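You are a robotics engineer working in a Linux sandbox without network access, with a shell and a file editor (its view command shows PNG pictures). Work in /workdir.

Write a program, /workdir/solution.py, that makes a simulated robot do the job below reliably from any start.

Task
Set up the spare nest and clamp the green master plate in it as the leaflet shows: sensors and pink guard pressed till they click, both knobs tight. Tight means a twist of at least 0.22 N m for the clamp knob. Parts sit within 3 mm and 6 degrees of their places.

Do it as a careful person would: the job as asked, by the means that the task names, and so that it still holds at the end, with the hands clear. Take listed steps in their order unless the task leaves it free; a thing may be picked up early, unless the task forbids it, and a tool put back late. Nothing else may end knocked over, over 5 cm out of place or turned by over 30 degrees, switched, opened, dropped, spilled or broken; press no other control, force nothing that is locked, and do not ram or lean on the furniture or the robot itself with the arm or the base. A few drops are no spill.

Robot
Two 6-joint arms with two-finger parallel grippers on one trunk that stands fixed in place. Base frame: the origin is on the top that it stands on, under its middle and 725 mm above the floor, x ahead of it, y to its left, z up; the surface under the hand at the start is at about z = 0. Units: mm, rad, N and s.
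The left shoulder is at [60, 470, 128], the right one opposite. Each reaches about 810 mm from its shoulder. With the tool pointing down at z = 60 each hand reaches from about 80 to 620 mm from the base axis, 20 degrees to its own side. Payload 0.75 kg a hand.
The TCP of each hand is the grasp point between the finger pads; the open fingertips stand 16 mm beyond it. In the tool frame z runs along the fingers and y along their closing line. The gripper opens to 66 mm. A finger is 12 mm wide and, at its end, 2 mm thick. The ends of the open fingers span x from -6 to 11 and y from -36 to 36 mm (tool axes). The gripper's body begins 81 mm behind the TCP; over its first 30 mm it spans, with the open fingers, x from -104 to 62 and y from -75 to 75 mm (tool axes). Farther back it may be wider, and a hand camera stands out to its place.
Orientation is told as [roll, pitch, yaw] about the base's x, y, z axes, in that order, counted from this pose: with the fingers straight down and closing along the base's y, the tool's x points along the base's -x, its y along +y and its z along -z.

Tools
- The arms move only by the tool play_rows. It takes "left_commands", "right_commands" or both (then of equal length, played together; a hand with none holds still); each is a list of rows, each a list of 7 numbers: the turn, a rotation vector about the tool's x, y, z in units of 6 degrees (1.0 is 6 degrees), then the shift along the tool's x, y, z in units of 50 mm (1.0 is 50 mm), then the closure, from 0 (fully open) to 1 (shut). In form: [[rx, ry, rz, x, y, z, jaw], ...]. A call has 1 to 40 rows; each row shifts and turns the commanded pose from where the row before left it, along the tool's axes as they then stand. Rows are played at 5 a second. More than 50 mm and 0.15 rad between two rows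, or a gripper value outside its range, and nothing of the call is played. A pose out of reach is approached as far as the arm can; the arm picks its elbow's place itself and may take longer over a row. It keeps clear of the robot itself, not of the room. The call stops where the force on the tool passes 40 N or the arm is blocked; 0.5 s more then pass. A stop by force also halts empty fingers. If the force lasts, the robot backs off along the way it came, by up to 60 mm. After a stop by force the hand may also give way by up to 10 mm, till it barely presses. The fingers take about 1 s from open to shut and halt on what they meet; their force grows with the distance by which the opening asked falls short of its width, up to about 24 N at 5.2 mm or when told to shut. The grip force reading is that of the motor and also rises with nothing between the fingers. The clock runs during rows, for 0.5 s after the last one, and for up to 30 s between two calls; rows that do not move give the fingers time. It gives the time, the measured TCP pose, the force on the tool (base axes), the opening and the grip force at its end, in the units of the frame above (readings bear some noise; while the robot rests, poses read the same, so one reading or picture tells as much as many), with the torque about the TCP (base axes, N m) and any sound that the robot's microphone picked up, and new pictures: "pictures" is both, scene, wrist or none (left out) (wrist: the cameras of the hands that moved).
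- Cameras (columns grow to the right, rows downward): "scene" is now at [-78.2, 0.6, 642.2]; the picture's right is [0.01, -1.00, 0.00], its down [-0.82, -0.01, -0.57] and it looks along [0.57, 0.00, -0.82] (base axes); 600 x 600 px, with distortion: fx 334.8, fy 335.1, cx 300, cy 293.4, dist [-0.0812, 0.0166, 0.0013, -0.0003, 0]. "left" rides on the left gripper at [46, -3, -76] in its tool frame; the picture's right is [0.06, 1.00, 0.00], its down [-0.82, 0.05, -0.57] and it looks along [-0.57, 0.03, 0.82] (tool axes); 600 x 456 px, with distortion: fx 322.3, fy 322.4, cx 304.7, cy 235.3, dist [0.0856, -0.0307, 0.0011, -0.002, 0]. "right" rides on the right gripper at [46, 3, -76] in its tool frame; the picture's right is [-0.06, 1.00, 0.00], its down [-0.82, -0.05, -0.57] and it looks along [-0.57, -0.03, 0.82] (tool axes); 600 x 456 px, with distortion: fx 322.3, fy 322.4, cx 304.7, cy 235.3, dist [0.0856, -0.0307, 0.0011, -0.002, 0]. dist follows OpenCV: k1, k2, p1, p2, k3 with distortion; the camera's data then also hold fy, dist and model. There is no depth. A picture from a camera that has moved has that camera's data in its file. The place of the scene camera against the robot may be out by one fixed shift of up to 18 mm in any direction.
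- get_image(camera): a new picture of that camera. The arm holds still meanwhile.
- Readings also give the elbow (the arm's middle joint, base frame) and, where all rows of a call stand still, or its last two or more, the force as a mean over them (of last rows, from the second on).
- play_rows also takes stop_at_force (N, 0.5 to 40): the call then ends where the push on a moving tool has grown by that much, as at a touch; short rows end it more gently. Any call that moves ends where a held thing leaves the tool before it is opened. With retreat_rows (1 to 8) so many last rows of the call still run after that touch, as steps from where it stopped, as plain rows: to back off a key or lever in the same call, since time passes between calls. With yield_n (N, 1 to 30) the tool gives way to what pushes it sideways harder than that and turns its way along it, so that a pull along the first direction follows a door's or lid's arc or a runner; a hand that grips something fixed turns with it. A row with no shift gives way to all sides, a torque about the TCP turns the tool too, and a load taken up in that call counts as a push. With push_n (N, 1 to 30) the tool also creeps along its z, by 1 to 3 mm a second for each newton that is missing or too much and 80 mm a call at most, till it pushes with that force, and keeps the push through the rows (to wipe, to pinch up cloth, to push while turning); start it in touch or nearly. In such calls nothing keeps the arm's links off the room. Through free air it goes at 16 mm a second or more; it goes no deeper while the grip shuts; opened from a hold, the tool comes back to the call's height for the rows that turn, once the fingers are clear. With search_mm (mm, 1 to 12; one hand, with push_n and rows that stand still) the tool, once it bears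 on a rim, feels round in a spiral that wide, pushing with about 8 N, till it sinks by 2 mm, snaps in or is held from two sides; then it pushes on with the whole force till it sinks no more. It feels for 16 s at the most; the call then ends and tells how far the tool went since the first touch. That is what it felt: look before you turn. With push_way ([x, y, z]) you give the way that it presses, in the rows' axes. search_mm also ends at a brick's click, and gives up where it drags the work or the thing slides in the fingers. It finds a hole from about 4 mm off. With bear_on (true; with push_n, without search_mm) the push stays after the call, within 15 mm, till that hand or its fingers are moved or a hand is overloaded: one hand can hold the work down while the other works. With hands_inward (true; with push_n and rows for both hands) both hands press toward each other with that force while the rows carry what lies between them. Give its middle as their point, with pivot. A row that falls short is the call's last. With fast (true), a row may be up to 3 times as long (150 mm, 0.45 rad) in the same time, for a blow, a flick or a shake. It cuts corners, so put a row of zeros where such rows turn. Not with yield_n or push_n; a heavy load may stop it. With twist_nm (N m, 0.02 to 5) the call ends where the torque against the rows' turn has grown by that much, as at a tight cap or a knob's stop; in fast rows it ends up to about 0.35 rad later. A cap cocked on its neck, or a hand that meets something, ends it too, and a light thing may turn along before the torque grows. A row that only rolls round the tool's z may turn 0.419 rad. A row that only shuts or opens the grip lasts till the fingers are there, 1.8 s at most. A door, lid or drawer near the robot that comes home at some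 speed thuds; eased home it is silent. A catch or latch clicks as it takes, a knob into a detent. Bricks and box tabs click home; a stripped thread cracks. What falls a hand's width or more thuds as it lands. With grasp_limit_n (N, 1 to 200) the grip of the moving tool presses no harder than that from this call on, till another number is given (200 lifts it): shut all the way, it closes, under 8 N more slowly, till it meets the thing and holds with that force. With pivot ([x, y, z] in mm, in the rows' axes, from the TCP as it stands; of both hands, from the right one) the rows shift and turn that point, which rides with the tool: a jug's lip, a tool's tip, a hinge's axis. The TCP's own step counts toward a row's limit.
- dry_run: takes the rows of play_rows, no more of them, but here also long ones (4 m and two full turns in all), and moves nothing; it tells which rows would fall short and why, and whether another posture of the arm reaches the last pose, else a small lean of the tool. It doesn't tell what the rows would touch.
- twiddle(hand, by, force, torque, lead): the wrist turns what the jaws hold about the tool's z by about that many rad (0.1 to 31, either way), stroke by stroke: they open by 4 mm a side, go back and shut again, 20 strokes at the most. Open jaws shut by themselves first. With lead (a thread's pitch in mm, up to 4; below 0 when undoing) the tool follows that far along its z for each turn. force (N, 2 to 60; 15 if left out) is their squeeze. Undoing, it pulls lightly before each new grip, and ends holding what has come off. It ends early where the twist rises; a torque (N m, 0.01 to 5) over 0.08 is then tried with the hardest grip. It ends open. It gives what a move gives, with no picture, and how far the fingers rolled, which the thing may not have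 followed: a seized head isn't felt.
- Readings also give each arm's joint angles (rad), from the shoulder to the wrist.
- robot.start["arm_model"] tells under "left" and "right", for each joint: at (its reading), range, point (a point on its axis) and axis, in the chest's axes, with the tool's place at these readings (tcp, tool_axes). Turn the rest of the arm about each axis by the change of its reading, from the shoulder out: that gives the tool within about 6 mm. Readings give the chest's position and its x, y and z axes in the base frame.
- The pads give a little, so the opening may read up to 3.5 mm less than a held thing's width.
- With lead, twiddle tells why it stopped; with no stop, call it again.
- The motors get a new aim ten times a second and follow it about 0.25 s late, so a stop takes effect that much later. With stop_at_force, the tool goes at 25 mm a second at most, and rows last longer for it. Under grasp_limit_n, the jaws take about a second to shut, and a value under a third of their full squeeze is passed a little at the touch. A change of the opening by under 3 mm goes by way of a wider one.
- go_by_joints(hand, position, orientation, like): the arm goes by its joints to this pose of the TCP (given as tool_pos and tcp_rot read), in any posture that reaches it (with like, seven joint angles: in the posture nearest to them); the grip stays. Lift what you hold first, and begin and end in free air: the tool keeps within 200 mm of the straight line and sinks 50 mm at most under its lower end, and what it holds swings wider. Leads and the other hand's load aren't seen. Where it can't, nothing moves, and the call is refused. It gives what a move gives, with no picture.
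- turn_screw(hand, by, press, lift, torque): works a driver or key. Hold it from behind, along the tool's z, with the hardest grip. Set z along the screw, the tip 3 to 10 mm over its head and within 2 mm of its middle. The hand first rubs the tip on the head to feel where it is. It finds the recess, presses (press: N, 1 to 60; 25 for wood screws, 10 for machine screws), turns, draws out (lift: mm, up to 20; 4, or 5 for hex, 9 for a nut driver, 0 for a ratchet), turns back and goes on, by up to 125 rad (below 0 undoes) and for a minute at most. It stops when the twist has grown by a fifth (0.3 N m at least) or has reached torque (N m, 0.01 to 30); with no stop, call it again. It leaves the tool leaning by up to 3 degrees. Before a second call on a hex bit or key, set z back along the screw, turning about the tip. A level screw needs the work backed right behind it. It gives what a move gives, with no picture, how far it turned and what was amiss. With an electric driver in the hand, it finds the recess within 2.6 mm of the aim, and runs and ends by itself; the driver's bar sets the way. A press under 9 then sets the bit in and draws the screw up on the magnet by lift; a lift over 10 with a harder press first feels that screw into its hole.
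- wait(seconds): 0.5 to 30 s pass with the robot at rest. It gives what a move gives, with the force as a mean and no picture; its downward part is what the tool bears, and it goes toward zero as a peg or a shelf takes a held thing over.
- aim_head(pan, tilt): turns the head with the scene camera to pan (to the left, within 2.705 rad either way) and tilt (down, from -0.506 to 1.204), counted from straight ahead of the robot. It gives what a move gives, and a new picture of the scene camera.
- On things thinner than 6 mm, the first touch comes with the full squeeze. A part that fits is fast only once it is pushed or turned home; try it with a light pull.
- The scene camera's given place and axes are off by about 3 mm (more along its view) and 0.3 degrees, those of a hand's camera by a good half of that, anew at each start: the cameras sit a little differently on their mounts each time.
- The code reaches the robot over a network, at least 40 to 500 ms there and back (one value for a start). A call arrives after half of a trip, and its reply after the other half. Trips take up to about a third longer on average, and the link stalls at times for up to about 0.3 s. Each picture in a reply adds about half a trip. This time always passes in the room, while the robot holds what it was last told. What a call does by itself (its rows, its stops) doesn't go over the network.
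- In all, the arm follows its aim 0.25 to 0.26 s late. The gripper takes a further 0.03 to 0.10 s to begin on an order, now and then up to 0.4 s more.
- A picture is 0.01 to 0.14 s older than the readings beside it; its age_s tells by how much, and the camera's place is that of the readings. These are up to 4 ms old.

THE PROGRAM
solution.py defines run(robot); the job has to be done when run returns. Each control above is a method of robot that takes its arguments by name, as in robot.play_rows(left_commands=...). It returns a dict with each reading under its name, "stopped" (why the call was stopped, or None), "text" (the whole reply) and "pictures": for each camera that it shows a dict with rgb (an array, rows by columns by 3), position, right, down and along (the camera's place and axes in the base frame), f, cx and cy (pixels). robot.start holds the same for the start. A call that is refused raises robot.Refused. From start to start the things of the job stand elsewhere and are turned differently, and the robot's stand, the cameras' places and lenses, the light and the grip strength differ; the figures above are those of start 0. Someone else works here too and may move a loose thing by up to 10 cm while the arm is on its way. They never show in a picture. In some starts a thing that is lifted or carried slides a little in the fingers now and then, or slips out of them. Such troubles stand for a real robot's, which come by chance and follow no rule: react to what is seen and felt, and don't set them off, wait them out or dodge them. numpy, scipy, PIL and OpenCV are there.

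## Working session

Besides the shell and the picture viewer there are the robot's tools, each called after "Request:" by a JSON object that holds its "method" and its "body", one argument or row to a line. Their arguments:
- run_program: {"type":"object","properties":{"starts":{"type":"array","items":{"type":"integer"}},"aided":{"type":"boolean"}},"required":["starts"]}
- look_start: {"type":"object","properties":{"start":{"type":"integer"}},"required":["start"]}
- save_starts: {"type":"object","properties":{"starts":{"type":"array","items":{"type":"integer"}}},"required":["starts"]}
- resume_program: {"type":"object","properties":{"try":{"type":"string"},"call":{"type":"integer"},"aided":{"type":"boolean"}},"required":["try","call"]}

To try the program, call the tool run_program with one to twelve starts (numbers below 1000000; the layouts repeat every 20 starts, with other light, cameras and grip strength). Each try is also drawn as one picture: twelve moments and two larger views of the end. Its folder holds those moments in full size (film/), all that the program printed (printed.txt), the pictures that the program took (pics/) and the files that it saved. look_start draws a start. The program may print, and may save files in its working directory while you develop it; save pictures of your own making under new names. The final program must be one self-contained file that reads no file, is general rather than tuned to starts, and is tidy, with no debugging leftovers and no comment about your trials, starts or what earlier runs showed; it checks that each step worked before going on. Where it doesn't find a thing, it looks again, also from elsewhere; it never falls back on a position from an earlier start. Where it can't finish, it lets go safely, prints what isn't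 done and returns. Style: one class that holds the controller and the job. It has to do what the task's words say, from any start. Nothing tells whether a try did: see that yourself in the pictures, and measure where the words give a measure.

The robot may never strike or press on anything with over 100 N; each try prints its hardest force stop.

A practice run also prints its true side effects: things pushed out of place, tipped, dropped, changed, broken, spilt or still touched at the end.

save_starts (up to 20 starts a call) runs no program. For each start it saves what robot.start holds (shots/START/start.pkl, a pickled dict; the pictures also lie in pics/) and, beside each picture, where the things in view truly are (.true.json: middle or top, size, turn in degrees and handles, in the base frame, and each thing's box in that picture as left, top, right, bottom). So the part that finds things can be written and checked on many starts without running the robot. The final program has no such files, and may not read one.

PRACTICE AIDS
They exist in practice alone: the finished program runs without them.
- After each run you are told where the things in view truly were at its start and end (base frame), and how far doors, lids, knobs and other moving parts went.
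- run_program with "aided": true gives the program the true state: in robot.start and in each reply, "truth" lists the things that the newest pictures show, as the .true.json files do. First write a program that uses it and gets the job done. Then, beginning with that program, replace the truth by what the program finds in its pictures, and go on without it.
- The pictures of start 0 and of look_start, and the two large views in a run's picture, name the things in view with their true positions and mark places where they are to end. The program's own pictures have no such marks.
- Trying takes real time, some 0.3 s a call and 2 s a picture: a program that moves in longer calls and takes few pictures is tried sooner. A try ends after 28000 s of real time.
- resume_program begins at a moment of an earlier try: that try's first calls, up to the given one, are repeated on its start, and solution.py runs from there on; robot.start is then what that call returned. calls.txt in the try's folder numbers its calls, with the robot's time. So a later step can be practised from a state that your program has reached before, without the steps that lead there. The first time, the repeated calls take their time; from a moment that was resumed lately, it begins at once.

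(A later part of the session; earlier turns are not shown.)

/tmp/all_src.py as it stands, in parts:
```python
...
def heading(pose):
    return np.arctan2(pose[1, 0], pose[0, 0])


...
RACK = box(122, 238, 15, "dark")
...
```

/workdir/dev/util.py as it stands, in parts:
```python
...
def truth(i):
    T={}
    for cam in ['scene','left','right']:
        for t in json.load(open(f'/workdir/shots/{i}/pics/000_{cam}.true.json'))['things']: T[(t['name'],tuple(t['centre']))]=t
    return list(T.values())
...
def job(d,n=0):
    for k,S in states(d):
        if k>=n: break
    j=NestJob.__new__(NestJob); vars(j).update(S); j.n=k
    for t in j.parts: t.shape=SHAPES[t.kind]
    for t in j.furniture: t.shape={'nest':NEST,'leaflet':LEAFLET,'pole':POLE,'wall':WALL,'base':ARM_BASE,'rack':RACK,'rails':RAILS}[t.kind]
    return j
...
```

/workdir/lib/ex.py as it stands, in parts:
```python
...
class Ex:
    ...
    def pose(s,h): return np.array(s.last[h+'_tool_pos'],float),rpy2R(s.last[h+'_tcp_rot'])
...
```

```bash
cd /workdir && cat src/d_gripper.py dev/util.py tmp/t5.py tmp/lk.py tmp/seg.sh dev/aid.py dev/ed.py mk.sh
```

```text
# ---------------------------------------------------------------------------- the gripper

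# Cross-sections (z, x from, x to, y from, y to) in tool axes; a finger's y counts from its pad.
FINGER_SECTIONS = [(17, -2.5, 8, 0, 2), (-8, -7, 13, 0, 12), (-32, -11, 18, 0, 22)]
KNUCKLE_SECTIONS = [(-42, -26, 26, 3, 30), (-66, -26, 26, 3, 60)]
BODY_SECTIONS = [[(-42, -26, 26, 22, 55), (-66, -26, 26, 22, 75)], [(-42, -26, 26, -55, -22), (-66, -26, 26, -75, -22)],
                 [(-66, -25, 25, -75, 75), (-95, -25, 25, -75, 75)],
                 [(-68, 25, 62, -15, 15), (-100, 25, 62, -15, 15)], [(-88, -104, -25, -28, 28), (-135, -104, -25, -28, 28)],
                 [(-95, -40, 40, -35, 35), (-240, -40, 40, -35, 35)]]
FINGER_RIM = np.array([(-9.28, 0.2, -25), (-2.16, 0.2, 17.03), (7.98, 0.2, 17.03), (7.98, 1.44, 17.03), (14.5, 14.92, -15)])


def skin(near, far, spacing):
    """Points on the surface between two cross-sections."""
    def filled(low, high):
        return np.linspace(low, high, int(np.max(np.abs(np.subtract(high, low))) / spacing) + 2)

    points = []
    for layer, (z, x0, x1, y0, y1) in enumerate(filled(near, far)):
        grid = np.stack(np.meshgrid(filled(x0, x1), filled(y0, y1), [z]), -1)[:, :, 0]
        points += [grid.reshape(-1, 3)] if layer == 0 else [grid[0], grid[-1], grid[1:-1, 0], grid[1:-1, -1]]
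    return np.concatenate(points)


FINGER_POINTS = np.concatenate([skin(near, far, spacing) for near, far, spacing in zip(FINGER_SECTIONS, FINGER_SECTIONS[1:], (9, 13))])
BODY_POINTS = np.concatenate([skin(near, far, spacing) for (near, far), spacing in zip(BODY_SECTIONS, (25, 25, 30, 20, 25, 50))])


def both_fingers(points, opening):
    outward = points + [0, opening / 2, 0]
    return outward, outward * [1, -1, 1]


def finger_points(opening):
    return np.concatenate(both_fingers(FINGER_POINTS, opening))


def fingertips_shape(opening):
    """The edges of the fingers that the hand's own camera sees against the room."""
    one, other = both_fingers(FINGER_RIM, opening)
    ends = [(0, 1), (1, 2), (3, 4)]
    sides = [(one[b], one[a]) for a, b in ends] + [(other[a], other[b]) for a, b in ends]
    return shape_of(marks=[line(*side, -UP, -UP, BRIGHTER, spacing=1.5) for side in sides])


def mask_fingers(view, tool, opening):
    blocked = np.zeros(view.free.shape, np.uint8)
    for points in (np.r_[FINGER_POINTS, [(-12, 0, -55), (20, 30, -45)]], skin(*KNUCKLE_SECTIONS, 12)):
        for side in both_fingers(points, opening):
            paint_hull(blocked, project(view, carry(tool, side)), 1)
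    view.free[cv2.dilate(blocked, np.ones((5, 5), np.uint8)) > 0] = 0


def reaching(shoulder, point, lean=0.0, roll=0.0):
    """The tool at the point, pointing down and leaning away from the shoulder."""
    bearing = np.arctan2(point[1] - shoulder[1], point[0] - shoulder[0])
    return shift(*point) @ turn(z=bearing) @ turn(y=-lean) @ TOOL_DOWN @ turn(z=roll)


# ---------------------------------------------------------------------------- the room as a relief

RELIEF_CORNER, RELIEF_CELL, RELIEF_CELLS = np.array([-250.0, -850.0]), 2.0, np.array([600, 850])


def relief_of(things):
    """Maps of the things' heights: narrowed by 4 mm, exact, and widened by 2, 10 and 22 mm."""
    heights = np.zeros(RELIEF_CELLS[::-1], np.float32)
    hulls = [carry(thing.pose, hull_points(solid)) for thing in things for solid in thing.shape.solids]
    for hull in sorted(hulls, key=lambda points: points[:, 2].max()):
        paint_hull(heights, (hull[:, :2] - RELIEF_CORNER) / RELIEF_CELL, hull[:, 2].max())
    close, near, wide = (cv2.dilate(heights, cv2.getStructuringElement(cv2.MORPH_ELLIPSE, (size, size))) for size in (3, 11, 23))
    return SimpleNamespace(core=cv2.erode(heights, np.ones((5, 5))), exact=heights, close=close, near=near, wide=wide)


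def sill_gap(front, tools):
    """For each tool pose, how far the gripper stays from the window sill that juts out over the bench."""
    x, z = (tools[:, axis, :3] @ BODY_POINTS.T + tools[:, axis, 3:] for axis in (0, 2))
    return np.maximum(front - x, SILL_HEIGHT - z).min(1)


def headroom(heights, poses, points):
    """For each pose, how far the points that ride with it stay above the map."""
    least = [np.zeros(0)]
    for first in range(0, len(poses), 500):
        placed = poses[first:first + 500, :3].astype(np.float32) @ np.c_[points, np.ones(len(points))].T.astype(np.float32)
        columns, rows = ((placed[:, axis] - float(RELIEF_CORNER[axis])) / RELIEF_CELL for axis in (0, 1))
        least.append((placed[:, 2] - cv2.remap(heights, columns, rows, cv2.INTER_NEAREST)).min(1))
    return np.concatenate(least)


def meets(heights, poses, points):
    return headroom(heights, poses, points) < -0.6


import sys,glob,pickle,json,os,time
open('/tmp/all_src.py','w').write(''.join(open(f).read() for f in sorted(glob.glob('/workdir/src/[a-z]_*.py')))); exec(compile(open('/tmp/all_src.py').read(),'/tmp/all_src.py','exec'))
sys.path.insert(0,'/workdir/lib')
np.set_printoptions(precision=2,suppress=True,linewidth=220)
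def start(i): return pickle.load(open(f'/workdir/shots/{i}/start.pkl','rb'))
def truth(i):
    T={}
    for cam in ['scene','left','right']:
        for t in json.load(open(f'/workdir/shots/{i}/pics/000_{cam}.true.json'))['things']: T[(t['name'],tuple(t['centre']))]=t
    return list(T.values())
def tile(ims,cols,f='/workdir/tmp/a.png'):
    h=max(i.shape[0] for i in ims);w=max(i.shape[1] for i in ims)
    ims=[cv2.copyMakeBorder(i,0,h-i.shape[0],0,w-i.shape[1],0) for i in ims]; ims+=[ims[0]*0]*((-len(ims))%cols)
    cv2.imwrite(f,np.vstack([np.hstack(ims[i:i+cols]) for i in range(0,len(ims),cols)]))
def draw(view,items,scale=1,crop=None,pad=25):
    im=np.ascontiguousarray(view.rgb[...,::-1]).astype('u1'); o=np.zeros(2)
    if crop is not None:
        c=project(view,crop[0]); r=crop[1]; o=np.round(c-r)
        im=cv2.warpAffine(im,np.array([[scale,0,-o[0]*scale],[0,scale,-o[1]*scale]],float),(int(2*r*scale),)*2,flags=cv2.INTER_CUBIC)
    elif scale!=1: im=cv2.warpAffine(im,np.array([[scale,0,0],[0,scale,0]],float),(int(im.shape[1]*scale),int(im.shape[0]*scale)),flags=cv2.INTER_LINEAR)
    for k,(shape,pose) in enumerate(items):
        e=outline(view,shape,pose)
        for u in project(view,carry(pose,e[:,0])): cv2.circle(im,tuple(np.round((u-o)*scale*8).astype(int)),6,[(0,255,0),(0,255,255),(255,0,255)][k%3],-1,cv2.LINE_AA,3)
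    return np.ascontiguousarray(im[::-1,::-1]) if view.rgb.shape[0]<600 else im
def label(im,t): return cv2.putText(im,str(t),(4,14),0,.45,(0,255,255),1,cv2.LINE_AA)
def calls(d):
    f=open(d+'/calls.pkl','rb'); L=[]
    while True:
        try: L.append(pickle.load(f))
        except Exception: break
    files={c:[x for x in sorted(glob.glob(f'{d}/pics/*_{c}.png'),key=lambda x:int(x.split('/')[-1].split('_')[0])) if '/000_' not in x] for c in ('left','right','scene')}
    for n,a,o in L[1:]:
        if isinstance(o,dict):
            for c,p in o['pictures'].items(): p['file']=files[c].pop(0) if files[c] else None
    return L
def pic(L,n):
    while not L[n][2]["pictures"]: n-=1
    (c,p),=L[n][2]['pictures'].items(); im=cv2.imread(p['file'])
    return label(np.ascontiguousarray(im if c=='scene' else im[::-1,::-1]),n)
class Done(BaseException): pass
class Replay:
    replay=1
    class Refused(Exception): pass
    def __init__(s,d,upto=10**9,strict=True):
        s.d=d; s.L=calls(d); s.n=0; s.start=s.L[0][2]; s.upto=upto; s.last=s.start; s.strict=strict
        for p in s.start['pictures'].values(): p['rgb']=cv2.imdecode(p['rgb'],1)
    def __getattr__(s,name):
        def call(**k):
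            s.n+=1
            if s.n>=len(s.L) or s.n>s.upto: raise Done()
            n,a,o=s.L[s.n]
            if n!=name: print('diverged at',s.n,n,name); raise Done()
            if isinstance(o,str): raise s.Refused(o)
            for c,p in o['pictures'].items(): p['rgb']=cv2.imread(p['file'])[...,::-1]
            s.last={**s.last,**o}
            return o
        return call
class Fake:
    """ideal arms, start pictures only: for catching errors before a run"""
    replay=1
    class Refused(Exception): pass
    def __init__(s,i):
        s.start=start(i); s.n=0; s.T={h:tool_reading(s.start,h) for h in HANDS}; s.o=dict(s.start); s.last=s.start; s.rows=0
        s.start['truth']=truth(i); s.Q={}
    def get_image(s,camera): s.n+=1; return {'pictures':{camera:s.start['pictures'][camera]},'truth':s.start['truth']}
    def twiddle(s,**k): return s.play_rows()
    def play_rows(s,**k):
        s.n+=1
        for h in HANDS:
            for r in k.get(h+'_commands',[]):
                s.rows+=1; s.T[h]=s.T[h]@shift(*np.array(r[3:6])*50)@turn(*np.array(r[:3])*np.radians(6)); s.o[h+'_grip_width']=66*(1-r[6])
            sh=np.array([60,470 if h=='left' else -470,128.]); c=joints_for(sh,s.T[h]); b,f=dead_band(c); s.Q[h]=q=np.clip(s.Q.get(h,c),c-f,c-b); T=arm_frames(sh,q)[2]
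            s.o[h+'_tool_pos']=T[:3,3].tolist(); s.o[h+'_tcp_rot']=Rotation.from_matrix((T@TOOL_DOWN)[:3,:3]).as_euler('xyz').tolist()
        return dict(s.o)
def states(d):
    f=open(f'/workdir/runs/{d}/states.pkl','rb')
    while True:
        try: yield pickle.load(f)
        except Exception: return
def job(d,n=0):
    for k,S in states(d):
        if k>=n: break
    j=NestJob.__new__(NestJob); vars(j).update(S); j.n=k
    for t in j.parts: t.shape=SHAPES[t.kind]
    for t in j.furniture: t.shape={'nest':NEST,'leaflet':LEAFLET,'pole':POLE,'wall':WALL,'base':ARM_BASE,'rack':RACK,'rails':RAILS}[t.kind]
    return j
def jobs(d):
    for k,S in states(d):
        j=NestJob.__new__(NestJob); vars(j).update(S); j.n=k
        yield j
exec(open('/workdir/tmp/lk.py').read())
print({k:(len(v.grasps),len(v.leanings)) for k,v in KINDS.items()})
for run,n0 in (('021_start136',366),('021_start138',372),('021_start127',550)):
    j=job(run,n0); seats=next(filter(None, ([seat for seat in step if not seat.part] for step in j.steps)))
    t=time.time(); p=j.next_move(seats); T=p.start@p.grasp.tool
    print(run,p.part.kind,p.hand,'cost %.1f first %.1f g %.1f'%(p.cost,p.first_cost,p.grasp.cost),p.grasp.tool[:3,3],T[:3,3],T[:3,2],T[2,1],p.goal[:3,3],time.time()-t)
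    try: print((inverse(T)@j.sidestepped(p.part,T,p.grasp.width+12))[:3,3])
    except RuntimeError as e: print(e)
for run,n0,n1 in (('021_start132',534,560),('021_start121',480,505),('021_start135',641,690),('021_start138',222,228),('021_start126',201,211),('021_start132',231,250)):
    obs=[int(l.split()[0]) for l in open(f'/workdir/runs/{run}/notes.txt') if ' obs ' in l]
    for l in looks('/workdir/runs/'+run,lambda n:n0<=n<=n1 and n in obs):
        j=job(run,n0); old=list(j.parts); t=time.time(); j.observe(l.hand,l.view,True)
        print(run,l.n,l.view.pose[:3,3].round(),'%.1fs'%(time.time()-t),[(p.kind,carry(p.pose,KINDS[p.kind].middle).round(),p.pose[2,:3],round(p.quality,2)) for p in j.parts if not any(p is o for o in old)])
exec(open('/workdir/dev/util.py').read())
def looks(d,keep=lambda n:True):
    L=calls(d); f=open(d+'/looks.pkl','rb')
    while True:
        try: n,hand,pose,tool,op,nest,parts,held=pickle.load(f)
        except EOFError: break
        if not keep(n): continue
        p=dict(L[n][2]['pictures'][hand]); p['rgb']=cv2.imread(p['file'])[...,::-1]
        v=view_of(p,pose); mask_fingers(v,tool,op)
        yield SimpleNamespace(n=n,hand=hand,view=v,tool=tool,opening=op,nest=nest,parts=parts,held=held)
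#!/bin/sh
# seg.sh run from to
awk -v a=$2 -v b=$3 '$1>=a && $1<=b' /workdir/runs/$1/notes.txt | cut -c1-${4:-150}

import os, pickle, time
def dbg_draw(view, shape, pose, name, text=''):
    P = project(view, carry(pose, outline(view, shape, pose)[:, 0]))
    im = np.ascontiguousarray(view.rgb[..., ::-1]).astype('u1')
    if len(P) == 0: P = np.array([[300., 228.]])
    c = (P.min(0)+P.max(0))/2; r = max(np.ptp(P, axis=0).max()/2+22, 40); k = 170/r; o = c-r
    im = cv2.warpAffine(im, np.array([[k, 0, -o[0]*k], [0, k, -o[1]*k]]), (340, 340), flags=cv2.INTER_LINEAR)
    for u in P: cv2.circle(im, tuple(np.round((u-o)*k*8).astype(int)), 5, (0, 255, 0), -1, cv2.LINE_AA, 3)
    im = np.ascontiguousarray(im[::-1, ::-1]); cv2.putText(im, name+' '+text, (4, 14), 0, .45, (0, 255, 255), 1, cv2.LINE_AA)
    cv2.imwrite(f'dbg_{name}.jpg', im)
class Exp(NestJob):
    known = ()
    def log(self, *a):
        print(self.robot.n, *a, file=open('notes.txt', 'a'))
    def look(self, hand):
        v = NestJob.look(self, hand); a = self.arms[hand]
        pickle.dump((self.robot.n, hand, v.pose, self.tool(hand), a.opening, self.nest.pose, [(p.kind, p.pose) for p in self.parts], a.held and (a.held.kind, a.grip)), open('looks.pkl', 'ab'))
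        return v
    def advance(self):
        self.snap(); return NestJob.advance(self)
    def take_readings(self, reply):
        NestJob.take_readings(self, reply); self.has_time &= getattr(self.robot, 'n', 0) < 1250
    def snap(self):
        pickle.dump((self.robot.n, {k: v for k, v in vars(self).items() if k not in ('robot',)}), open('states.pkl', 'ab'))
    def listen(self, reply):
        NestJob.listen(self, reply)
        if reply.get('heard') and hasattr(self.robot, 'n'): self.log('HEARD', reply['heard'])
    def note(self, what, *a):
        if what in ('measure', 'held', 'nest', 'sits'):
            view, part, fit = a
            self.log('   ', what, part.kind, 'share %.2f n %d' % (fit.share, fit.count), 'step', fit.step[:3], np.degrees(fit.step[3:]))
            dbg_draw(view, part.shape, fit.pose, '%04d_%s' % (self.robot.n, what), '%.2f' % fit.share)
        elif what == 'risk':
            if a[1][0] > 60:
                T = np.concatenate([self.swept(a[0], *leg) for leg in zip(a[1][1], a[1][1][1:])])
                g = [headroom(m, T, a[3]).min() for m in (a[2].near, a[2].exact)]+[sill_gap(self.sill, T).min()]
                if g[1] < 5 or g[2] < 5: self.log('    risk %.0f near %.0f exact %.0f sill %.0f' % (a[1][0], *g), T[0, :3, 3].round(), T[-1, :3, 3].round())
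        elif what == 'pre': self.log('   ', what, a[1][:3], np.degrees(a[1][3:]))
        elif what == 'at':
            d = -self.miss(*a[1:]); self.log('    ', a[0], d[:3], np.degrees(d[3:]))
        elif what == 'fingers': self.log(what, a[0], a[1].share, a[1].step[:3])
        elif what == 'large': self.log(what, *[('%.2f' % f.share, f.pose[:3, 3]) for f in a[1:]])
        elif what == 'setback': self.log('SETBACK', a[0], self.tool(self.hand)[:3, 3], '' if isinstance(a[0], RuntimeError) else 'BUG ' + _tb.format_exc().replace('\n', ' | '))
        elif what == 'stroke':
            h, seat, start, stopped = a
            self.log('     stroke', self.tool(h)[:3, 3]-seat.pose[:3, 3], '%.2f' % (self.arms[h].q[5]-start), stopped, self.arms[h].opening, self.robot.last[h+'_torque'])
        elif what == 'plan':
            p = a[0]
            self.log('PLAN', p.part.kind, p.hand, 'cost %.1f' % p.cost+' SKEW %.1f' % p.skew*bool(p.skew)+' TIGHT'*bool(p.first_cost > 8), 'lean %.0f %.0f' % tuple(np.degrees(np.arccos(-(x@p.grasp.tool)[2, 2])) for x in (p.start, p.goal)), 'w', p.grasp.width, p.start[:3, 3].round(), p.goal[:3, 3].round(), 'seat' if p.seat else 'rest', p.is_last, 't %.0f cpu %.0f' % (self.robot.last['time_s'], time.process_time()))
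        elif what == 'observed':
            def tag(p): return '%s%s q%.2f t%.0f' % (p.kind, p.pose[:3, 3].round(), p.quality, np.degrees(np.arccos(np.clip(p.pose[2, 2], -1, 1))))
            new = [tag(p) for p in self.parts if not any(p is k for k in self.known)]; gone = [tag(k) for k in self.known if not any(p is k for p in self.parts)]
            self.log('    obs', a[0].pose[:3, 3].round(), 'seeds', len(new_parts.log), *(['NEW', *new] if new else []), *(['GONE', *gone] if gone else [])); self.known = list(self.parts); new_parts.log.clear()
def run(robot):
    j = Exp(robot)
    try: j.run()
    except Exception:
        import traceback; j.log(traceback.format_exc()); raise
    j.log('END', [s.kind for s in j.open_seats()]); j.snap()
def sub(f, a, b):
    p='/workdir/src/'+f+'.py' if '/' not in f else '/workdir/'+f; s=open(p).read()
    assert s.count(a)==1, (f, s.count(a), a[:60]); open(p,'w').write(s.replace(a,b))
def between(f, a, b, new):
    p='/workdir/src/'+f+'.py' if '/' not in f else '/workdir/'+f; s=open(p).read()
    assert s.count(a)==1, (f, s.count(a), a[:60]); i=s.index(a); k=s.index(b,i) if b else len(s); open(p,'w').write(s[:i]+new+s[k:])
#!/bin/sh
# usage: mk.sh [exp file]  -> dev build with recorder
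cd /workdir; cat src/[a-z]_*.py "$@" dev/rec.py > solution.py; python -m py_compile solution.py
```

```bash
cd /workdir && grep -n "collar" runs/022_start159/notes.txt | cut -c1-260 | head -50
```

```text
6:32     obs [ 280. -325.  262.] seeds 11 NEW plate[407. 390.  42.] q1.00 t0 sensor[ 466. -458.   -0.] q0.90 t0 finger[ 354. -379.   -0.] q0.88 t0 finger[ 300. -181.    0.] q0.78 t0 collar[ 501. -135.   -0.] q0.94 t0 long block[ 385. -243.    0.] q0.94 t0 shor
9:40     obs [ 264. -224.  259.] seeds 5 NEW collar[ 350. -143.   -0.] q0.94 t0 long block[ 386. -241.    0.] q0.89 t0 GONE long block[ 385. -243.    0.] q0.92 t0 pillar[ 218. -125.    0.] q0.84 t0
17:54 DROPS [np.str_('sensor'), np.str_('collar'), np.str_('guard')]
23:68     obs [ 395. -207.  261.] seeds 4 NEW sensor[ 454. -139.    9.] q0.94 t90 GONE collar[ 502. -137.   -0.] q0.94 t0
24:70     obs [ 268. -112.  261.] seeds 2 NEW collar[ 513. -142.    7.] q0.80 t0
25:72     obs [ 445. -183.  188.] seeds 4 NEW sensor[ 454. -137.   10.] q0.94 t95 GONE sensor[ 454. -139.    9.] q0.89 t90 collar[ 513. -142.    7.] q0.50 t0
26:74     obs [334. -42. 262.] seeds 2 NEW sensor[ 455. -136.    9.] q0.94 t90 collar[ 512. -140.    9.] q0.86 t0 GONE sensor[ 454. -137.   10.] q0.92 t95
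35:94     obs [ 288. -480.   83.] seeds 3 NEW guard[ 114. -279.   -0.] q0.84 t0 GONE guard[ 112. -265.   -0.] q0.52 t0 collar[ 351. -142.   -0.] q0.94 t0
46:115     obs [ 264. -222.  262.] seeds 6 NEW collar[ 350. -143.   -0.] q0.94 t0 short block[ 409. -172.   -0.] q0.90 t0 GONE short block[ 409. -173.    0.] q0.92 t0 pillar[ 218. -127.   -0.] q0.86 t0
48:117 PLAN collar right cost 31.7 TIGHT lean 15 15 w 22 [ 512. -140.   18.] [ 110. -170.    9.] rest True t 240 cpu 37
49:119     measure collar share 0.48 n 28 step [ 6.3  -1.44  0.02] [-0.   -0.   -0.03]
50:119     obs [ 524. -127.  162.] seeds 1 GONE collar[ 512. -140.    9.] q0.50 t0
51:119 SETBACK the collar no longer lies as it did [ 508.15 -145.23   77.89] 
52:122     obs [424. -63. 258.] seeds 3 NEW collar[ 514. -140.   11.] q0.84 t0 short block[ 408. -171.    0.] q0.80 t0 GONE short block[ 409. -172.   -0.] q0.85 t0
53:122 PLAN collar right cost 25.5 TIGHT lean 25 25 w 22 [ 514. -140.   20.] [ 240. -390.    9.] rest True t 255 cpu 41
54:124     measure collar share 0.35 n 18 step [ 4.13 -1.39  0.02] [ 0.   -0.   -0.03]
55:124     obs [ 511. -141.  164.] seeds 2 NEW sensor[ 454. -135.    9.] q0.80 t90 GONE sensor[ 454. -136.    9.] q0.85 t90 collar[ 514. -140.   11.] q0.48 t0
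56:124 SETBACK the collar no longer lies as it did [ 510.05 -131.48   76.56] 
58:131     obs [ 272. -116.  261.] seeds 1 NEW collar[ 513. -141.    7.] q0.83 t0
61:133     obs [ 528. -139.  145.] seeds 3 NEW short block[ 407. -171.   -2.] q0.94 t1 GONE short block[ 409. -171.    0.] q0.87 t0 collar[ 513. -141.    7.] q0.44 t0
67:153     obs [ 271. -114.  263.] seeds 1 NEW collar[ 512. -142.    9.] q0.94 t0
88:190     obs [ 344. -240.  160.] seeds 3 NEW collar[ 348. -144.   -0.] q0.76 t0 post[ 525. -298.    5.] q0.89 t0 GONE collar[ 351. -142.   -0.] q0.85 t0 collar[ 512. -142.    9.] q0.58 t0 post[ 525. -298.    5.] q0.89 t0
93:208     obs [ 270. -113.  262.] seeds 3 NEW collar[ 510. -142.   11.] q0.81 t0
172:333     obs [ 203. -305.  154.] seeds 1 GONE collar[ 510. -142.   11.] q0.50 t0
183:356     obs [ 271. -112.  262.] seeds 3 NEW collar[ 512. -142.    9.] q0.92 t0
186:358     obs [ 427. -226.  169.] seeds 1 GONE collar[ 512. -142.    9.] q0.49 t0
197:381     obs [ 270. -112.  262.] seeds 2 NEW collar[ 514. -142.    7.] q0.93 t0
210:405     obs [537.  91. 221.] seeds 6 GONE collar[ 349. -144.   -0.] q0.94 t0
212:411     obs [ 265. -223.  261.] seeds 7 NEW collar[ 351. -143.   -0.] q0.94 t0 pillar[ 217. -129.   -0.] q0.71 t0 GONE pillar[ 218. -132.    0.] q0.79 t0
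214:416     obs [389. 103. 217.] seeds 4 NEW collar[ 519. -141.    1.] q0.94 t0 GONE post[470.  53.  75.] q0.33 t144 post[532.  26.  17.] q0.33 t29 collar[ 514. -142.    7.] q0.66 t0
231:446     obs [ 453. -328.  144.] seeds 1 GONE collar[ 519. -141.    1.] q0.49 t0
241:466     obs [373. -33. 242.] seeds 1 NEW collar[ 515. -140.    7.] q0.94 t0
288:532     obs [ 372. -418.  145.] seeds 1 NEW collar[ 347. -149.   -0.] q0.94 t0 GONE collar[ 351. -143.   -0.] q0.63 t0
312:577     obs [ 287. -220.  144.] seeds 1 NEW collar[ 349. -141.   -0.] q0.94 t0 GONE collar[ 347. -149.   -0.] q0.60 t0
323:596 PLAN collar right cost 3.3 lean 5 5 w 22 [ 349. -141.   -0.] [120. -90.   0.] rest False t 1249 cpu 113
324:598     measure collar share 1.00 n 71 step [ 0.34 -0.25 -0.12] [ 0.01 -0.01  0.15]
327:605     held collar share 0.98 n 48 step [ 0.56 -0.06  0.64] [-0.01  0.11  0.  ]
328:607     held collar share 0.98 n 48 step [-0.05 -0.01  0.12] [-0.   -0.06  0.  ]
329:611 PLAN collar left cost 0.5 lean 5 5 w 22 [120. -90.   9.] [405. 194.  78.] seat True t 1273 cpu 115
330:614     measure collar share 0.99 n 70 step [ 1.94 -2.44  0.29] [-0.01 -0.01 -0.37]
333:622     held collar share 0.90 n 44 step [-0.25  0.2  -0.86] [-0.01 -0.54 -0.  ]
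334:625 DROPPED collar [313.47 104.42 140.09]
335:626 SETBACK the collar has slipped out of the fingers [405.13 192.89 140.42] 
337:630     sits collar share 0.13 n 21 step [-0.48 -1.05  8.79] [ 0.29 -0.11  0.  ]
338:632     obs [397. 310. 261.] seeds 3 NEW collar[312. 107.  59.] q0.89 t0 GONE collar[122. -92.   9.] q1.00 t180
339:632 PLAN collar right cost 1.9 lean 15 15 w 22 [312. 107.  59.] [405. -70.  69.] seat True t 1315 cpu 118
340:635     measure collar share 0.83 n 60 step [-0.22 -0.17  0.17] [ 0.02  0.01 -0.17]
343:644     held collar share 0.90 n 45 step [ 0.49 -0.09 -0.94] [-0.01 -1.46  0.  ]
344:646     held collar share 0.88 n 44 step [ 0.21 -0.05 -0.28] [-0.01 -0.2   0.  ]
350:655     sits collar share 0.97 n 62 step [-0.65 -0.79 -0.97] [ 0.48 -0.4  -0.  ]
```

```bash
cd /workdir && export OMP_NUM_THREADS=1 && cat > tmp/r1.py <<'E'
exec(open('/workdir/tmp/lk.py').read())
for run in sorted(glob.glob('/workdir/runs/02[012]_start*')):
    run=run.split('/')[-1]; s=int(run.split('start')[1])
    try: j=job(run,40)
    except Exception as e: print(run,e); continue
    r=[t for t in j.furniture if t.kind=='rack'][0]
    T=[t for t in truth(s%20) if 'rack' in t['name']]
    N=[t for t in truth(s%20) if 'nest' in t['name']]
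    print(run,r.pose[:3,3].round(1),round(np.degrees(heading(r.pose)),1),'true',T[0]['centre'],T[0].get('turn'),'nest',j.nest.pose[:3,3].round(1),round(np.degrees(heading(j.nest.pose)),2), N[0]['centre'],N[0].get('turn'))
print(T[0]); print(RACK.bounds)
E
timeout 300 python tmp/r1.py; cat src/m_job.py
```

```text
class NestJob:
    """Drives both arms through the leaflet's steps."""

    def __init__(self, robot):
        self.robot = robot
        self.has_clicked = self.is_caught = False
        self.arms = {hand: self.new_arm(hand) for hand in HANDS}
        self.take_readings(robot.start)
        for arm in self.arms.values():
            arm.aim = at_ease(arm.q)
        self.nest = self.scene_pose = self.bench = self.last_seen = None
        self.furniture, self.parts, self.steps, self.mishaps = [], [], [], []
        self.hand, self.not_found, self.second_looks, self.sill = HANDS[0], set(), 0, np.inf
        self.dice = np.random.default_rng(0)

    def new_arm(self, hand):
        start = self.robot.start
        shoulder = np.add(start["chest position"], start["arm_model"][hand]["point"][1])
        mount = inverse(tool_reading(start, hand)) @ camera_pose(start["pictures"][hand])
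        return SimpleNamespace(shoulder=shoulder, mount=mount, errors=np.zeros(18), sightings=[], tint=None, jaw=0.0, held=None)

    # ------------------------------------------------------------------------ readings

    def take_readings(self, reply):
        for hand, arm in self.arms.items():
            arm.q = joints_for(arm.shoulder, tool_reading(reply, hand))
            arm.opening = reply[hand + "_grip_width"]
        self.has_time = reply["time_s"] < TIME_LIMIT
        self.listen(reply)

    def listen(self, reply):
        self.has_clicked |= any(sound in str(reply.get("heard")) for sound in ("snap", "click"))

    def tool(self, hand, q=None):
        """Where the tool truly is at these joint readings (by default the present ones)."""
        arm = self.arms[hand]
        return true_tool(arm.shoulder, arm.errors, arm.q if q is None else q)

    def joints(self, hand, tool):
        """The joint readings at which the tool is truly at this pose."""
        arm = self.arms[hand]
        q = joints_for(arm.shoulder + arm.errors[9:12], tool)
        return q - joint_errors(arm.errors, q)

    def drawn_in(self, hand, tool, stretch=604):
        """The joint readings for this pose or, where the arm would stretch too far, for a nearer one at its height."""
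        arm = self.arms[hand]
        wrist = tool[:3, 3] - HAND_LENGTH * tool[:3, 2] - arm.shoulder - arm.errors[9:12]
        excess = max(np.hypot(*wrist[:2]) - np.sqrt(max(stretch ** 2 - wrist[2] ** 2, 0)), 0)
        return np.clip(self.joints(hand, shift(*-excess * unit(wrist[:2])) @ tool), *JOINT_STOPS)

    def reaches(self, hand, tool, margin=0.0):
        q = self.joints(hand, tool)
        return bool(((q > JOINT_LOW + margin) & (q < JOINT_HIGH - margin)).all())

    def look(self, hand):
        arm = self.arms[hand]
        tool, reply = self.tool(hand), self.robot.get_image(camera=hand)
        self.listen(reply)
        view = view_of(reply["pictures"][hand], tool @ nudged(arm.mount, arm.errors[12:]))
        mask_fingers(view, tool, arm.opening)
        return view

    def things(self, *but):
        """All that stands in the room, as far as it is known."""
        standing = [part for part in self.parts if not any(part is arm.held for arm in self.arms.values())]
        return [thing for thing in self.furniture + standing if not any(thing is other for other in but)]

    # ------------------------------------------------------------------------ moving

    def play(self, hand, aims, rest=1, **options):
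        """Commands these joint aims, one a row, and then holds still for some rows."""
        arm, self.hand = self.arms[hand], hand
        rows, pose = [], arm_frames(arm.shoulder, arm.aim)[2]
        for aim in aims:
            target = arm_frames(arm.shoulder, aim)[2]
            step = difference(target, pose)
            count = int(max(np.linalg.norm(step[:3]) / 48, np.linalg.norm(step[3:]) / 0.145)) + 1
            for _ in range(count):
                turning, shifting = (step[3:] / count) @ pose[:3, :3], (step[:3] / count) @ pose[:3, :3]
                rows.append([*map(float, turning / np.radians(6)), *map(float, shifting / 50), arm.jaw])
                pose = nudged(pose, step / count)
            arm.aim = aim
        rows += [[0.0] * 6 + [arm.jaw]] * rest
        for first in range(0, len(rows), 40):
            reply = self.robot.play_rows(**{hand + "_commands": rows[first:first + 40]}, **options)
            self.take_readings(reply)
            if reply["stopped"]:
                arm.aim = at_ease(arm.q)
                break
        return reply

    def leading(self, hand, route):
        """Aims that lead each joint through the route by as much as its friction holds it back."""
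        arm = self.arms[hand]
        aims, reached, lead = [], arm.q, arm.aim - arm.q
        for target in route:
            backwards, forwards = dead_band(target)
            moves = np.abs(target - reached) > SMALLEST_MOVE
            lead = np.where(moves, np.where(target > reached, forwards, backwards), np.clip(lead, backwards, forwards))
            reached = np.where(moves, target, reached)
            aims.append(target + lead)
        return aims

    def follow(self, hand, route, exact=False, in_touch=False):
        """Moves along these joint readings; in touch with the work, as far as that lets it.

        The robot's solver stops up to a millimetre short of a row. In an exact move a slight
        rocking of the wrist keeps it working.
        """
        arm = self.arms[hand]
        aims = np.array(self.leading(hand, [*route, route[-1]]))
        if exact:
            aims[-2::-2, 5] += 0.028
        reply = self.play(hand, aims, rest=0)
        if reply["stopped"] and not (in_touch and "force" in reply["stopped"]):
            raise RuntimeError(f"the {hand} arm was stopped: {reply['stopped']}")
        if arm.held and arm.opening < 3:
            raise RuntimeError(f"the {arm.held.kind} has slipped out of the fingers")
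        if not in_touch:
            arm.aim = arm.q + np.clip(arm.aim - arm.q, *dead_band(arm.q))
        return reply

    def paced(self, hand, corners, pace):
        """Joint readings along a polyline, pace mm a row at most, easing in and out."""
        dense = np.concatenate([np.linspace(a, b, 8, endpoint=False) for a, b in zip(corners, corners[1:])] + [corners[-1:]])
        tools = [self.tool(hand, q) for q in dense]
        steps = np.array([difference(b, a) for a, b in zip(tools, tools[1:])])
        lengths = np.maximum(np.linalg.norm(steps[:, :3], axis=1), 300 * np.linalg.norm(steps[:, 3:], axis=1))
        along = np.r_[0, np.cumsum(lengths + 1e-9)]
        count = int(along[-1] / pace) + 3
        speeds = np.minimum(np.minimum(np.arange(count), np.arange(count)[::-1]) + 0.5, 2.5)
        return np.array([np.interp(np.cumsum(speeds) / speeds.sum() * along[-1], along, joint) for joint in dense.T]).T

    def straight(self, hand, goal):
        """Joint readings along the straight line from the tool to the goal."""
        start = self.tool(hand)
        step = difference(goal, start)
        shares = np.linspace(0, 1, int(np.linalg.norm(step[:3]) / 12) + 2)[1:]
        return [self.arms[hand].q] + [self.drawn_in(hand, nudged(start, share * step)) for share in shares]

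    def glide(self, hand, goal, pace=14):
        self.follow(hand, self.paced(hand, self.straight(hand, goal), pace), exact=True)

    def raised(self, hand, q, lift):
        """The joint readings with the tool higher, and drawn in as far as the sill and the reach demand."""
        tool = shift(z=lift) @ self.tool(hand, q)
        while sill_gap(self.sill, tool[None])[0] < lift / 2:
            tool = shift(x=-10) @ tool
        return self.drawn_in(hand, tool, 588) if lift else q

    def swept(self, hand, start, end):
        """The tool's poses on the way between two sets of joint readings."""
        return np.array([self.tool(hand, q) for q in np.linspace(start, end, int(np.abs(end - start).max() / 0.035) + 2)])

    def travel(self, hand, goal, pace=38):
        """Goes to the goal by the lowest route that keeps well clear of everything."""
        arm = self.arms[hand]
        ends = arm.q, self.drawn_in(hand, goal)
        points = np.r_[finger_points(arm.opening), BODY_POINTS]
        if arm.held:
            points = np.r_[points, carry(arm.grip, surface_points(arm.held.shape))]
        relief = relief_of(self.things())
        wide, options = np.maximum(relief.wide, np.float32(CLUTTER_HEIGHT - 10)), []
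        for lifts in sorted(product((0, 25, 50, 90, 160), repeat=2), key=sum):
            route = [ends[0], *(self.raised(hand, q, lift) for q, lift in zip(ends, lifts)), ends[1]]
            rising, crossing, sinking = (self.swept(hand, *leg) for leg in zip(route, route[1:]))
            gaps = [(headroom(wide, crossing, points), 15, 1), (headroom(relief.near, crossing, points), 8, 5),
                    (headroom(relief.core, np.r_[rising, sinking], points), -3, 5),
                    (sill_gap(self.sill, np.r_[rising, crossing, sinking]), 10, 10)]
            risk = sum(weight * np.clip(margin - gap, 0, 25).sum() for gap, margin, weight in gaps)
            options.append((risk + 0.05 * sum(lifts), route))
            if risk == 0:
                break
        self.note('risk', hand, min(options, key=lambda option: option[0]), relief, points)
        self.follow(hand, self.paced(hand, min(options, key=lambda option: option[0])[1], pace))

    def miss(self, hand, goal, point, q=None):
        """The step that a point (in tool axes) still lacks to its place at the tool's goal."""
        return difference(goal @ shift(*point), self.tool(hand, q) @ shift(*point))

    def closing_in(self, hand, goal, point, used=(0, 1, 3, 4, 5), start=None):
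        """The joint readings that bring the point to its goal by the used joints alone."""
        q, used = np.array(self.arms[hand].q if start is None else start), list(used)
        weights = np.array([1, 1, 1 in used, 15, 15, 100])
        for _ in range(2):
            error = self.miss(hand, goal, point, q)
            slopes = np.array([error - self.miss(hand, goal, point, q + 1e-3 * np.eye(6)[joint]) for joint in used]).T / 1e-3
            q[used] += np.linalg.lstsq(slopes * weights[:, None], error * weights, rcond=None)[0]
        return q

    def settle(self, hand, goal, point, tolerance=0.5, height_tolerance=2.5):
        """Brings a point over its goal. The elbow, which sticks and slips the most, is kept still."""
        for _ in range(3):
            error = self.miss(hand, goal, point)
            off_height = abs(error[2]) > height_tolerance
            if not off_height and np.hypot(*error[:2]) < tolerance and abs(error[5]) < 0.012:
                break
            target = self.closing_in(hand, goal, point, [0, 3, 4, 5] + [1] * int(off_height))
            self.follow(hand, np.linspace(self.arms[hand].q, target, 3 + int(abs(error[2]) / 4))[1:], exact=True)

    def approach(self, hand, goal, point, height, tolerance=0.5):
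        """Brings the point straight over its goal, with the elbow already bent as the goal needs it."""
        start = self.closing_in(hand, shift(z=height + 6) @ goal, point, start=self.joints(hand, goal))
        self.glide(hand, self.tool(hand, start))
        self.settle(hand, shift(z=height) @ goal, point, tolerance, height / 2)

    def sink(self, hand, goal, point, stir=0.0, turns=2.5):
        """Lowers the point slowly to its goal; if something stops it, the soft arm bears on that.

        With stir, the point circles in a spiral that wide over the last millimetres, to find a hole.
        """
        drop, end = -self.miss(hand, goal, point)[2], self.closing_in(hand, goal, point)
        wrist = 0, 3, 4, 5
        probes = [(goal, wrist), (shift(x=1) @ goal, wrist), (shift(y=1) @ goal, wrist), (shift(z=1) @ goal, (1, *wrist))]
        base, *ways = (self.closing_in(hand, probe, point, used, end) for probe, used in probes)
        last = min(drop, STIR_DEPTH) * bool(stir)
        steps = [(0, 0, height) for height in np.linspace(drop, last, 3 + int(abs(drop - last) / 2.5))[1:]]
        for share in np.linspace(0, 1, int(8 * turns) + 1)[1:] if stir else ():
            radius, angle = stir * (0.25 + 0.75 * share), 2 * np.pi * turns * share
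            steps.append((radius * np.cos(angle), radius * np.sin(angle), last * (1 - share)))
        route = end + np.array(steps + [(0, 0, 0)] * bool(stir)) @ (np.array(ways) - base)
        return self.follow(hand, route, exact=True, in_touch=True)

    def set_opening(self, hand, opening, aims=(), **options):
        self.arms[hand].jaw = float(np.clip(1 - opening / FULL_OPENING, 0, 1))
        return self.play(hand, aims, **options)

    def park(self, hand):
        shoulder = self.arms[hand].shoulder
        goal = reaching(shoulder, shoulder + [250, 0, 190], lean=0.1)
        if np.abs(self.joints(hand, goal) - self.arms[hand].q).max() > 0.15:
            self.travel(hand, goal)

    # ------------------------------------------------------------------------ calibration

    def find_nest(self):
        """Finds the nest and the leaflet in the scene picture, and levels that camera on the nest."""
        picture = self.robot.get_image(camera="scene")["pictures"]["scene"]
        view = view_of(picture, camera_pose(picture))
        pose = shift(400, 0, 0)
        edges = outline(view, NEST, pose)
        pose = best_poses(view, edges, poses_around(pose, pose[:3, 3], span(88, 8), span(144, 8), 0, 0, 0, span(0.3, 0.06)), 3)[0]
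        pose = best_poses(view, edges, poses_around(pose, pose[:3, 3], span(10, 2), span(6, 2), span(16, 8), 0, 0, span(0.04, 0.02)), 1.2)[0]
        fit = fit_shape([view], NEST, pose @ shift(z=-pose[2, 3]), [30, 30, 12, 0.006, 0.006, 0.1], pose[:3, 3], start=pose, reaches=(3, 2, 1.5, 1.5))
        if fit.share < 0.35:
            raise RuntimeError("the scene camera did not find the nest")
        self.note('large', view, fit)
        level = shift(*fit.pose[:2, 3]) @ turn(z=heading(fit.pose))
        self.scene_pose = level @ inverse(fit.pose) @ view.pose
        self.nest = thing_of("nest", NEST, level)
        leaflet = best_fit([seen_from(view, self.scene_pose)], LEAFLET_SIDES, level, [0.5, 60, 0.5] + [1e-3] * 3,
                           level[:3, 3], (), (0, span(90, 1.5), 0, 0, 0, 0), reaches=(2, 1.5))
        self.note('large', view, leaflet)
        self.furniture = [self.nest, thing_of("leaflet", LEAFLET, leaflet.pose if leaflet.share > 0.45 else level)]
        self.steps = [[SimpleNamespace(kind=kind, pose=level @ pose, part=None, is_tried=False) for kind, pose in step]
                      for step in leaflet_steps()]

    def centre_camera(self, hand, views):
        """Finds the hand camera's seat from where it sees the open fingers."""
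        arm = self.arms[hand]
        views = [seen_from(view, arm.mount, free=np.ones_like(view.free)) for view in views]
        fit = best_fit(views, fingertips_shape(arm.opening), np.eye(4), [2, 2, 2] + [1e-4] * 3, np.zeros(3), (),
                       (span(5, 0.5), span(4, 0.5), span(6, 1), 0, 0, 0), count=8)
        self.note('fingers', hand, fit)
        if fit.share > 0.6:
            arm.mount = inverse(fit.pose) @ arm.mount

    def sight_nest(self, hand, view, doubt):
        """Measures the hand camera's pose on the nest; doubt is the angle by which it may be out."""
        eye, things = view.pose[:3, 3], self.things(self.nest)
        edges = outline(view, NEST, self.nest.pose, things)
        turns = [span(doubt, doubt / 7)] * 3
        starts = best_poses(view, edges, poses_around(self.nest.pose, self.tool(hand)[:3, 3], 0, 0, 0, *turns), 1 + 22 * doubt, 4)
        reaches = [reach for reach in (16, 10, 6) if reach < 3 + 100 * doubt] + [4, 3, 2, 1.5]
        fit = max((fit_shape([view], NEST, self.nest.pose, [30] * 3 + [0.15] * 3, eye, things, start, reaches) for start in starts),
                  key=lambda trial: trial.count)
        self.note('sight', hand, view, fit)
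        if fit.share > 0.55 and fit.count > 80:
            arm = self.arms[hand]
            arm.sightings.append((arm.q, self.nest.pose @ inverse(fit.pose) @ view.pose))
            self.fit_errors(arm)

    @staticmethod
    def fit_errors(arm):
        to_tool = inverse(arm.mount)

        def misses(scaled):
            errors = scaled * ERROR_SPREAD
            seat = nudged(arm.mount, errors[12:]) @ to_tool
            steps = [difference(true_tool(arm.shoulder, errors, q) @ seat, camera @ to_tool) for q, camera in arm.sightings]
            return np.r_[np.ravel(steps / np.array([0.6] * 3 + [0.003] * 3)), scaled]

        arm.errors = least_squares(misses, arm.errors / ERROR_SPREAD, loss="soft_l1", f_scale=2.5).x * ERROR_SPREAD

    def calibrate(self, hand):
        arm = self.arms[hand]
        toward = unit((self.nest.pose[:3, 3] - arm.shoulder) * [1, 1, 0])
        inward = np.sign(arm.shoulder[1])
        views = []
        for back, aside, height, lean, roll in CALIBRATION_VIEWS:
            point = self.nest.pose[:3, 3] - back * toward + aside * inward * np.cross(UP, toward) + height * UP
            goal = reaching(arm.shoulder, point, lean, roll * inward)
            if self.reaches(hand, goal):
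                self.travel(hand, goal)
                views.append(self.look(hand))
                self.sight_nest(hand, views[-1], (0.15, 0.06, 0.03)[min(len(arm.sightings), 2)])
        if len(arm.sightings) < 3:
            raise RuntimeError(f"the {hand} camera did not recognise the nest")
        self.centre_camera(hand, views)
        self.fit_errors(arm)
        arm.tint = np.median(np.concatenate([bench_tint(view, self.nest) for view in views]), 0)
        self.park(hand)

    def note(self, *args):
        pass
Traceback (most recent call last):
  File "/workdir/tmp/r1.py", line 9, in <module>
    print(run,r.pose[:3,3].round(1),round(np.degrees(heading(r.pose)),1),'true',T[0]['centre'],T[0].get('turn'),'nest',j.nest.pose[:3,3].round(1),round(np.degrees(heading(j.nest.pose)),2), N[0]['centre'],N[0].get('turn'))
                                                                                ~^^^
IndexError: list index out of range
```

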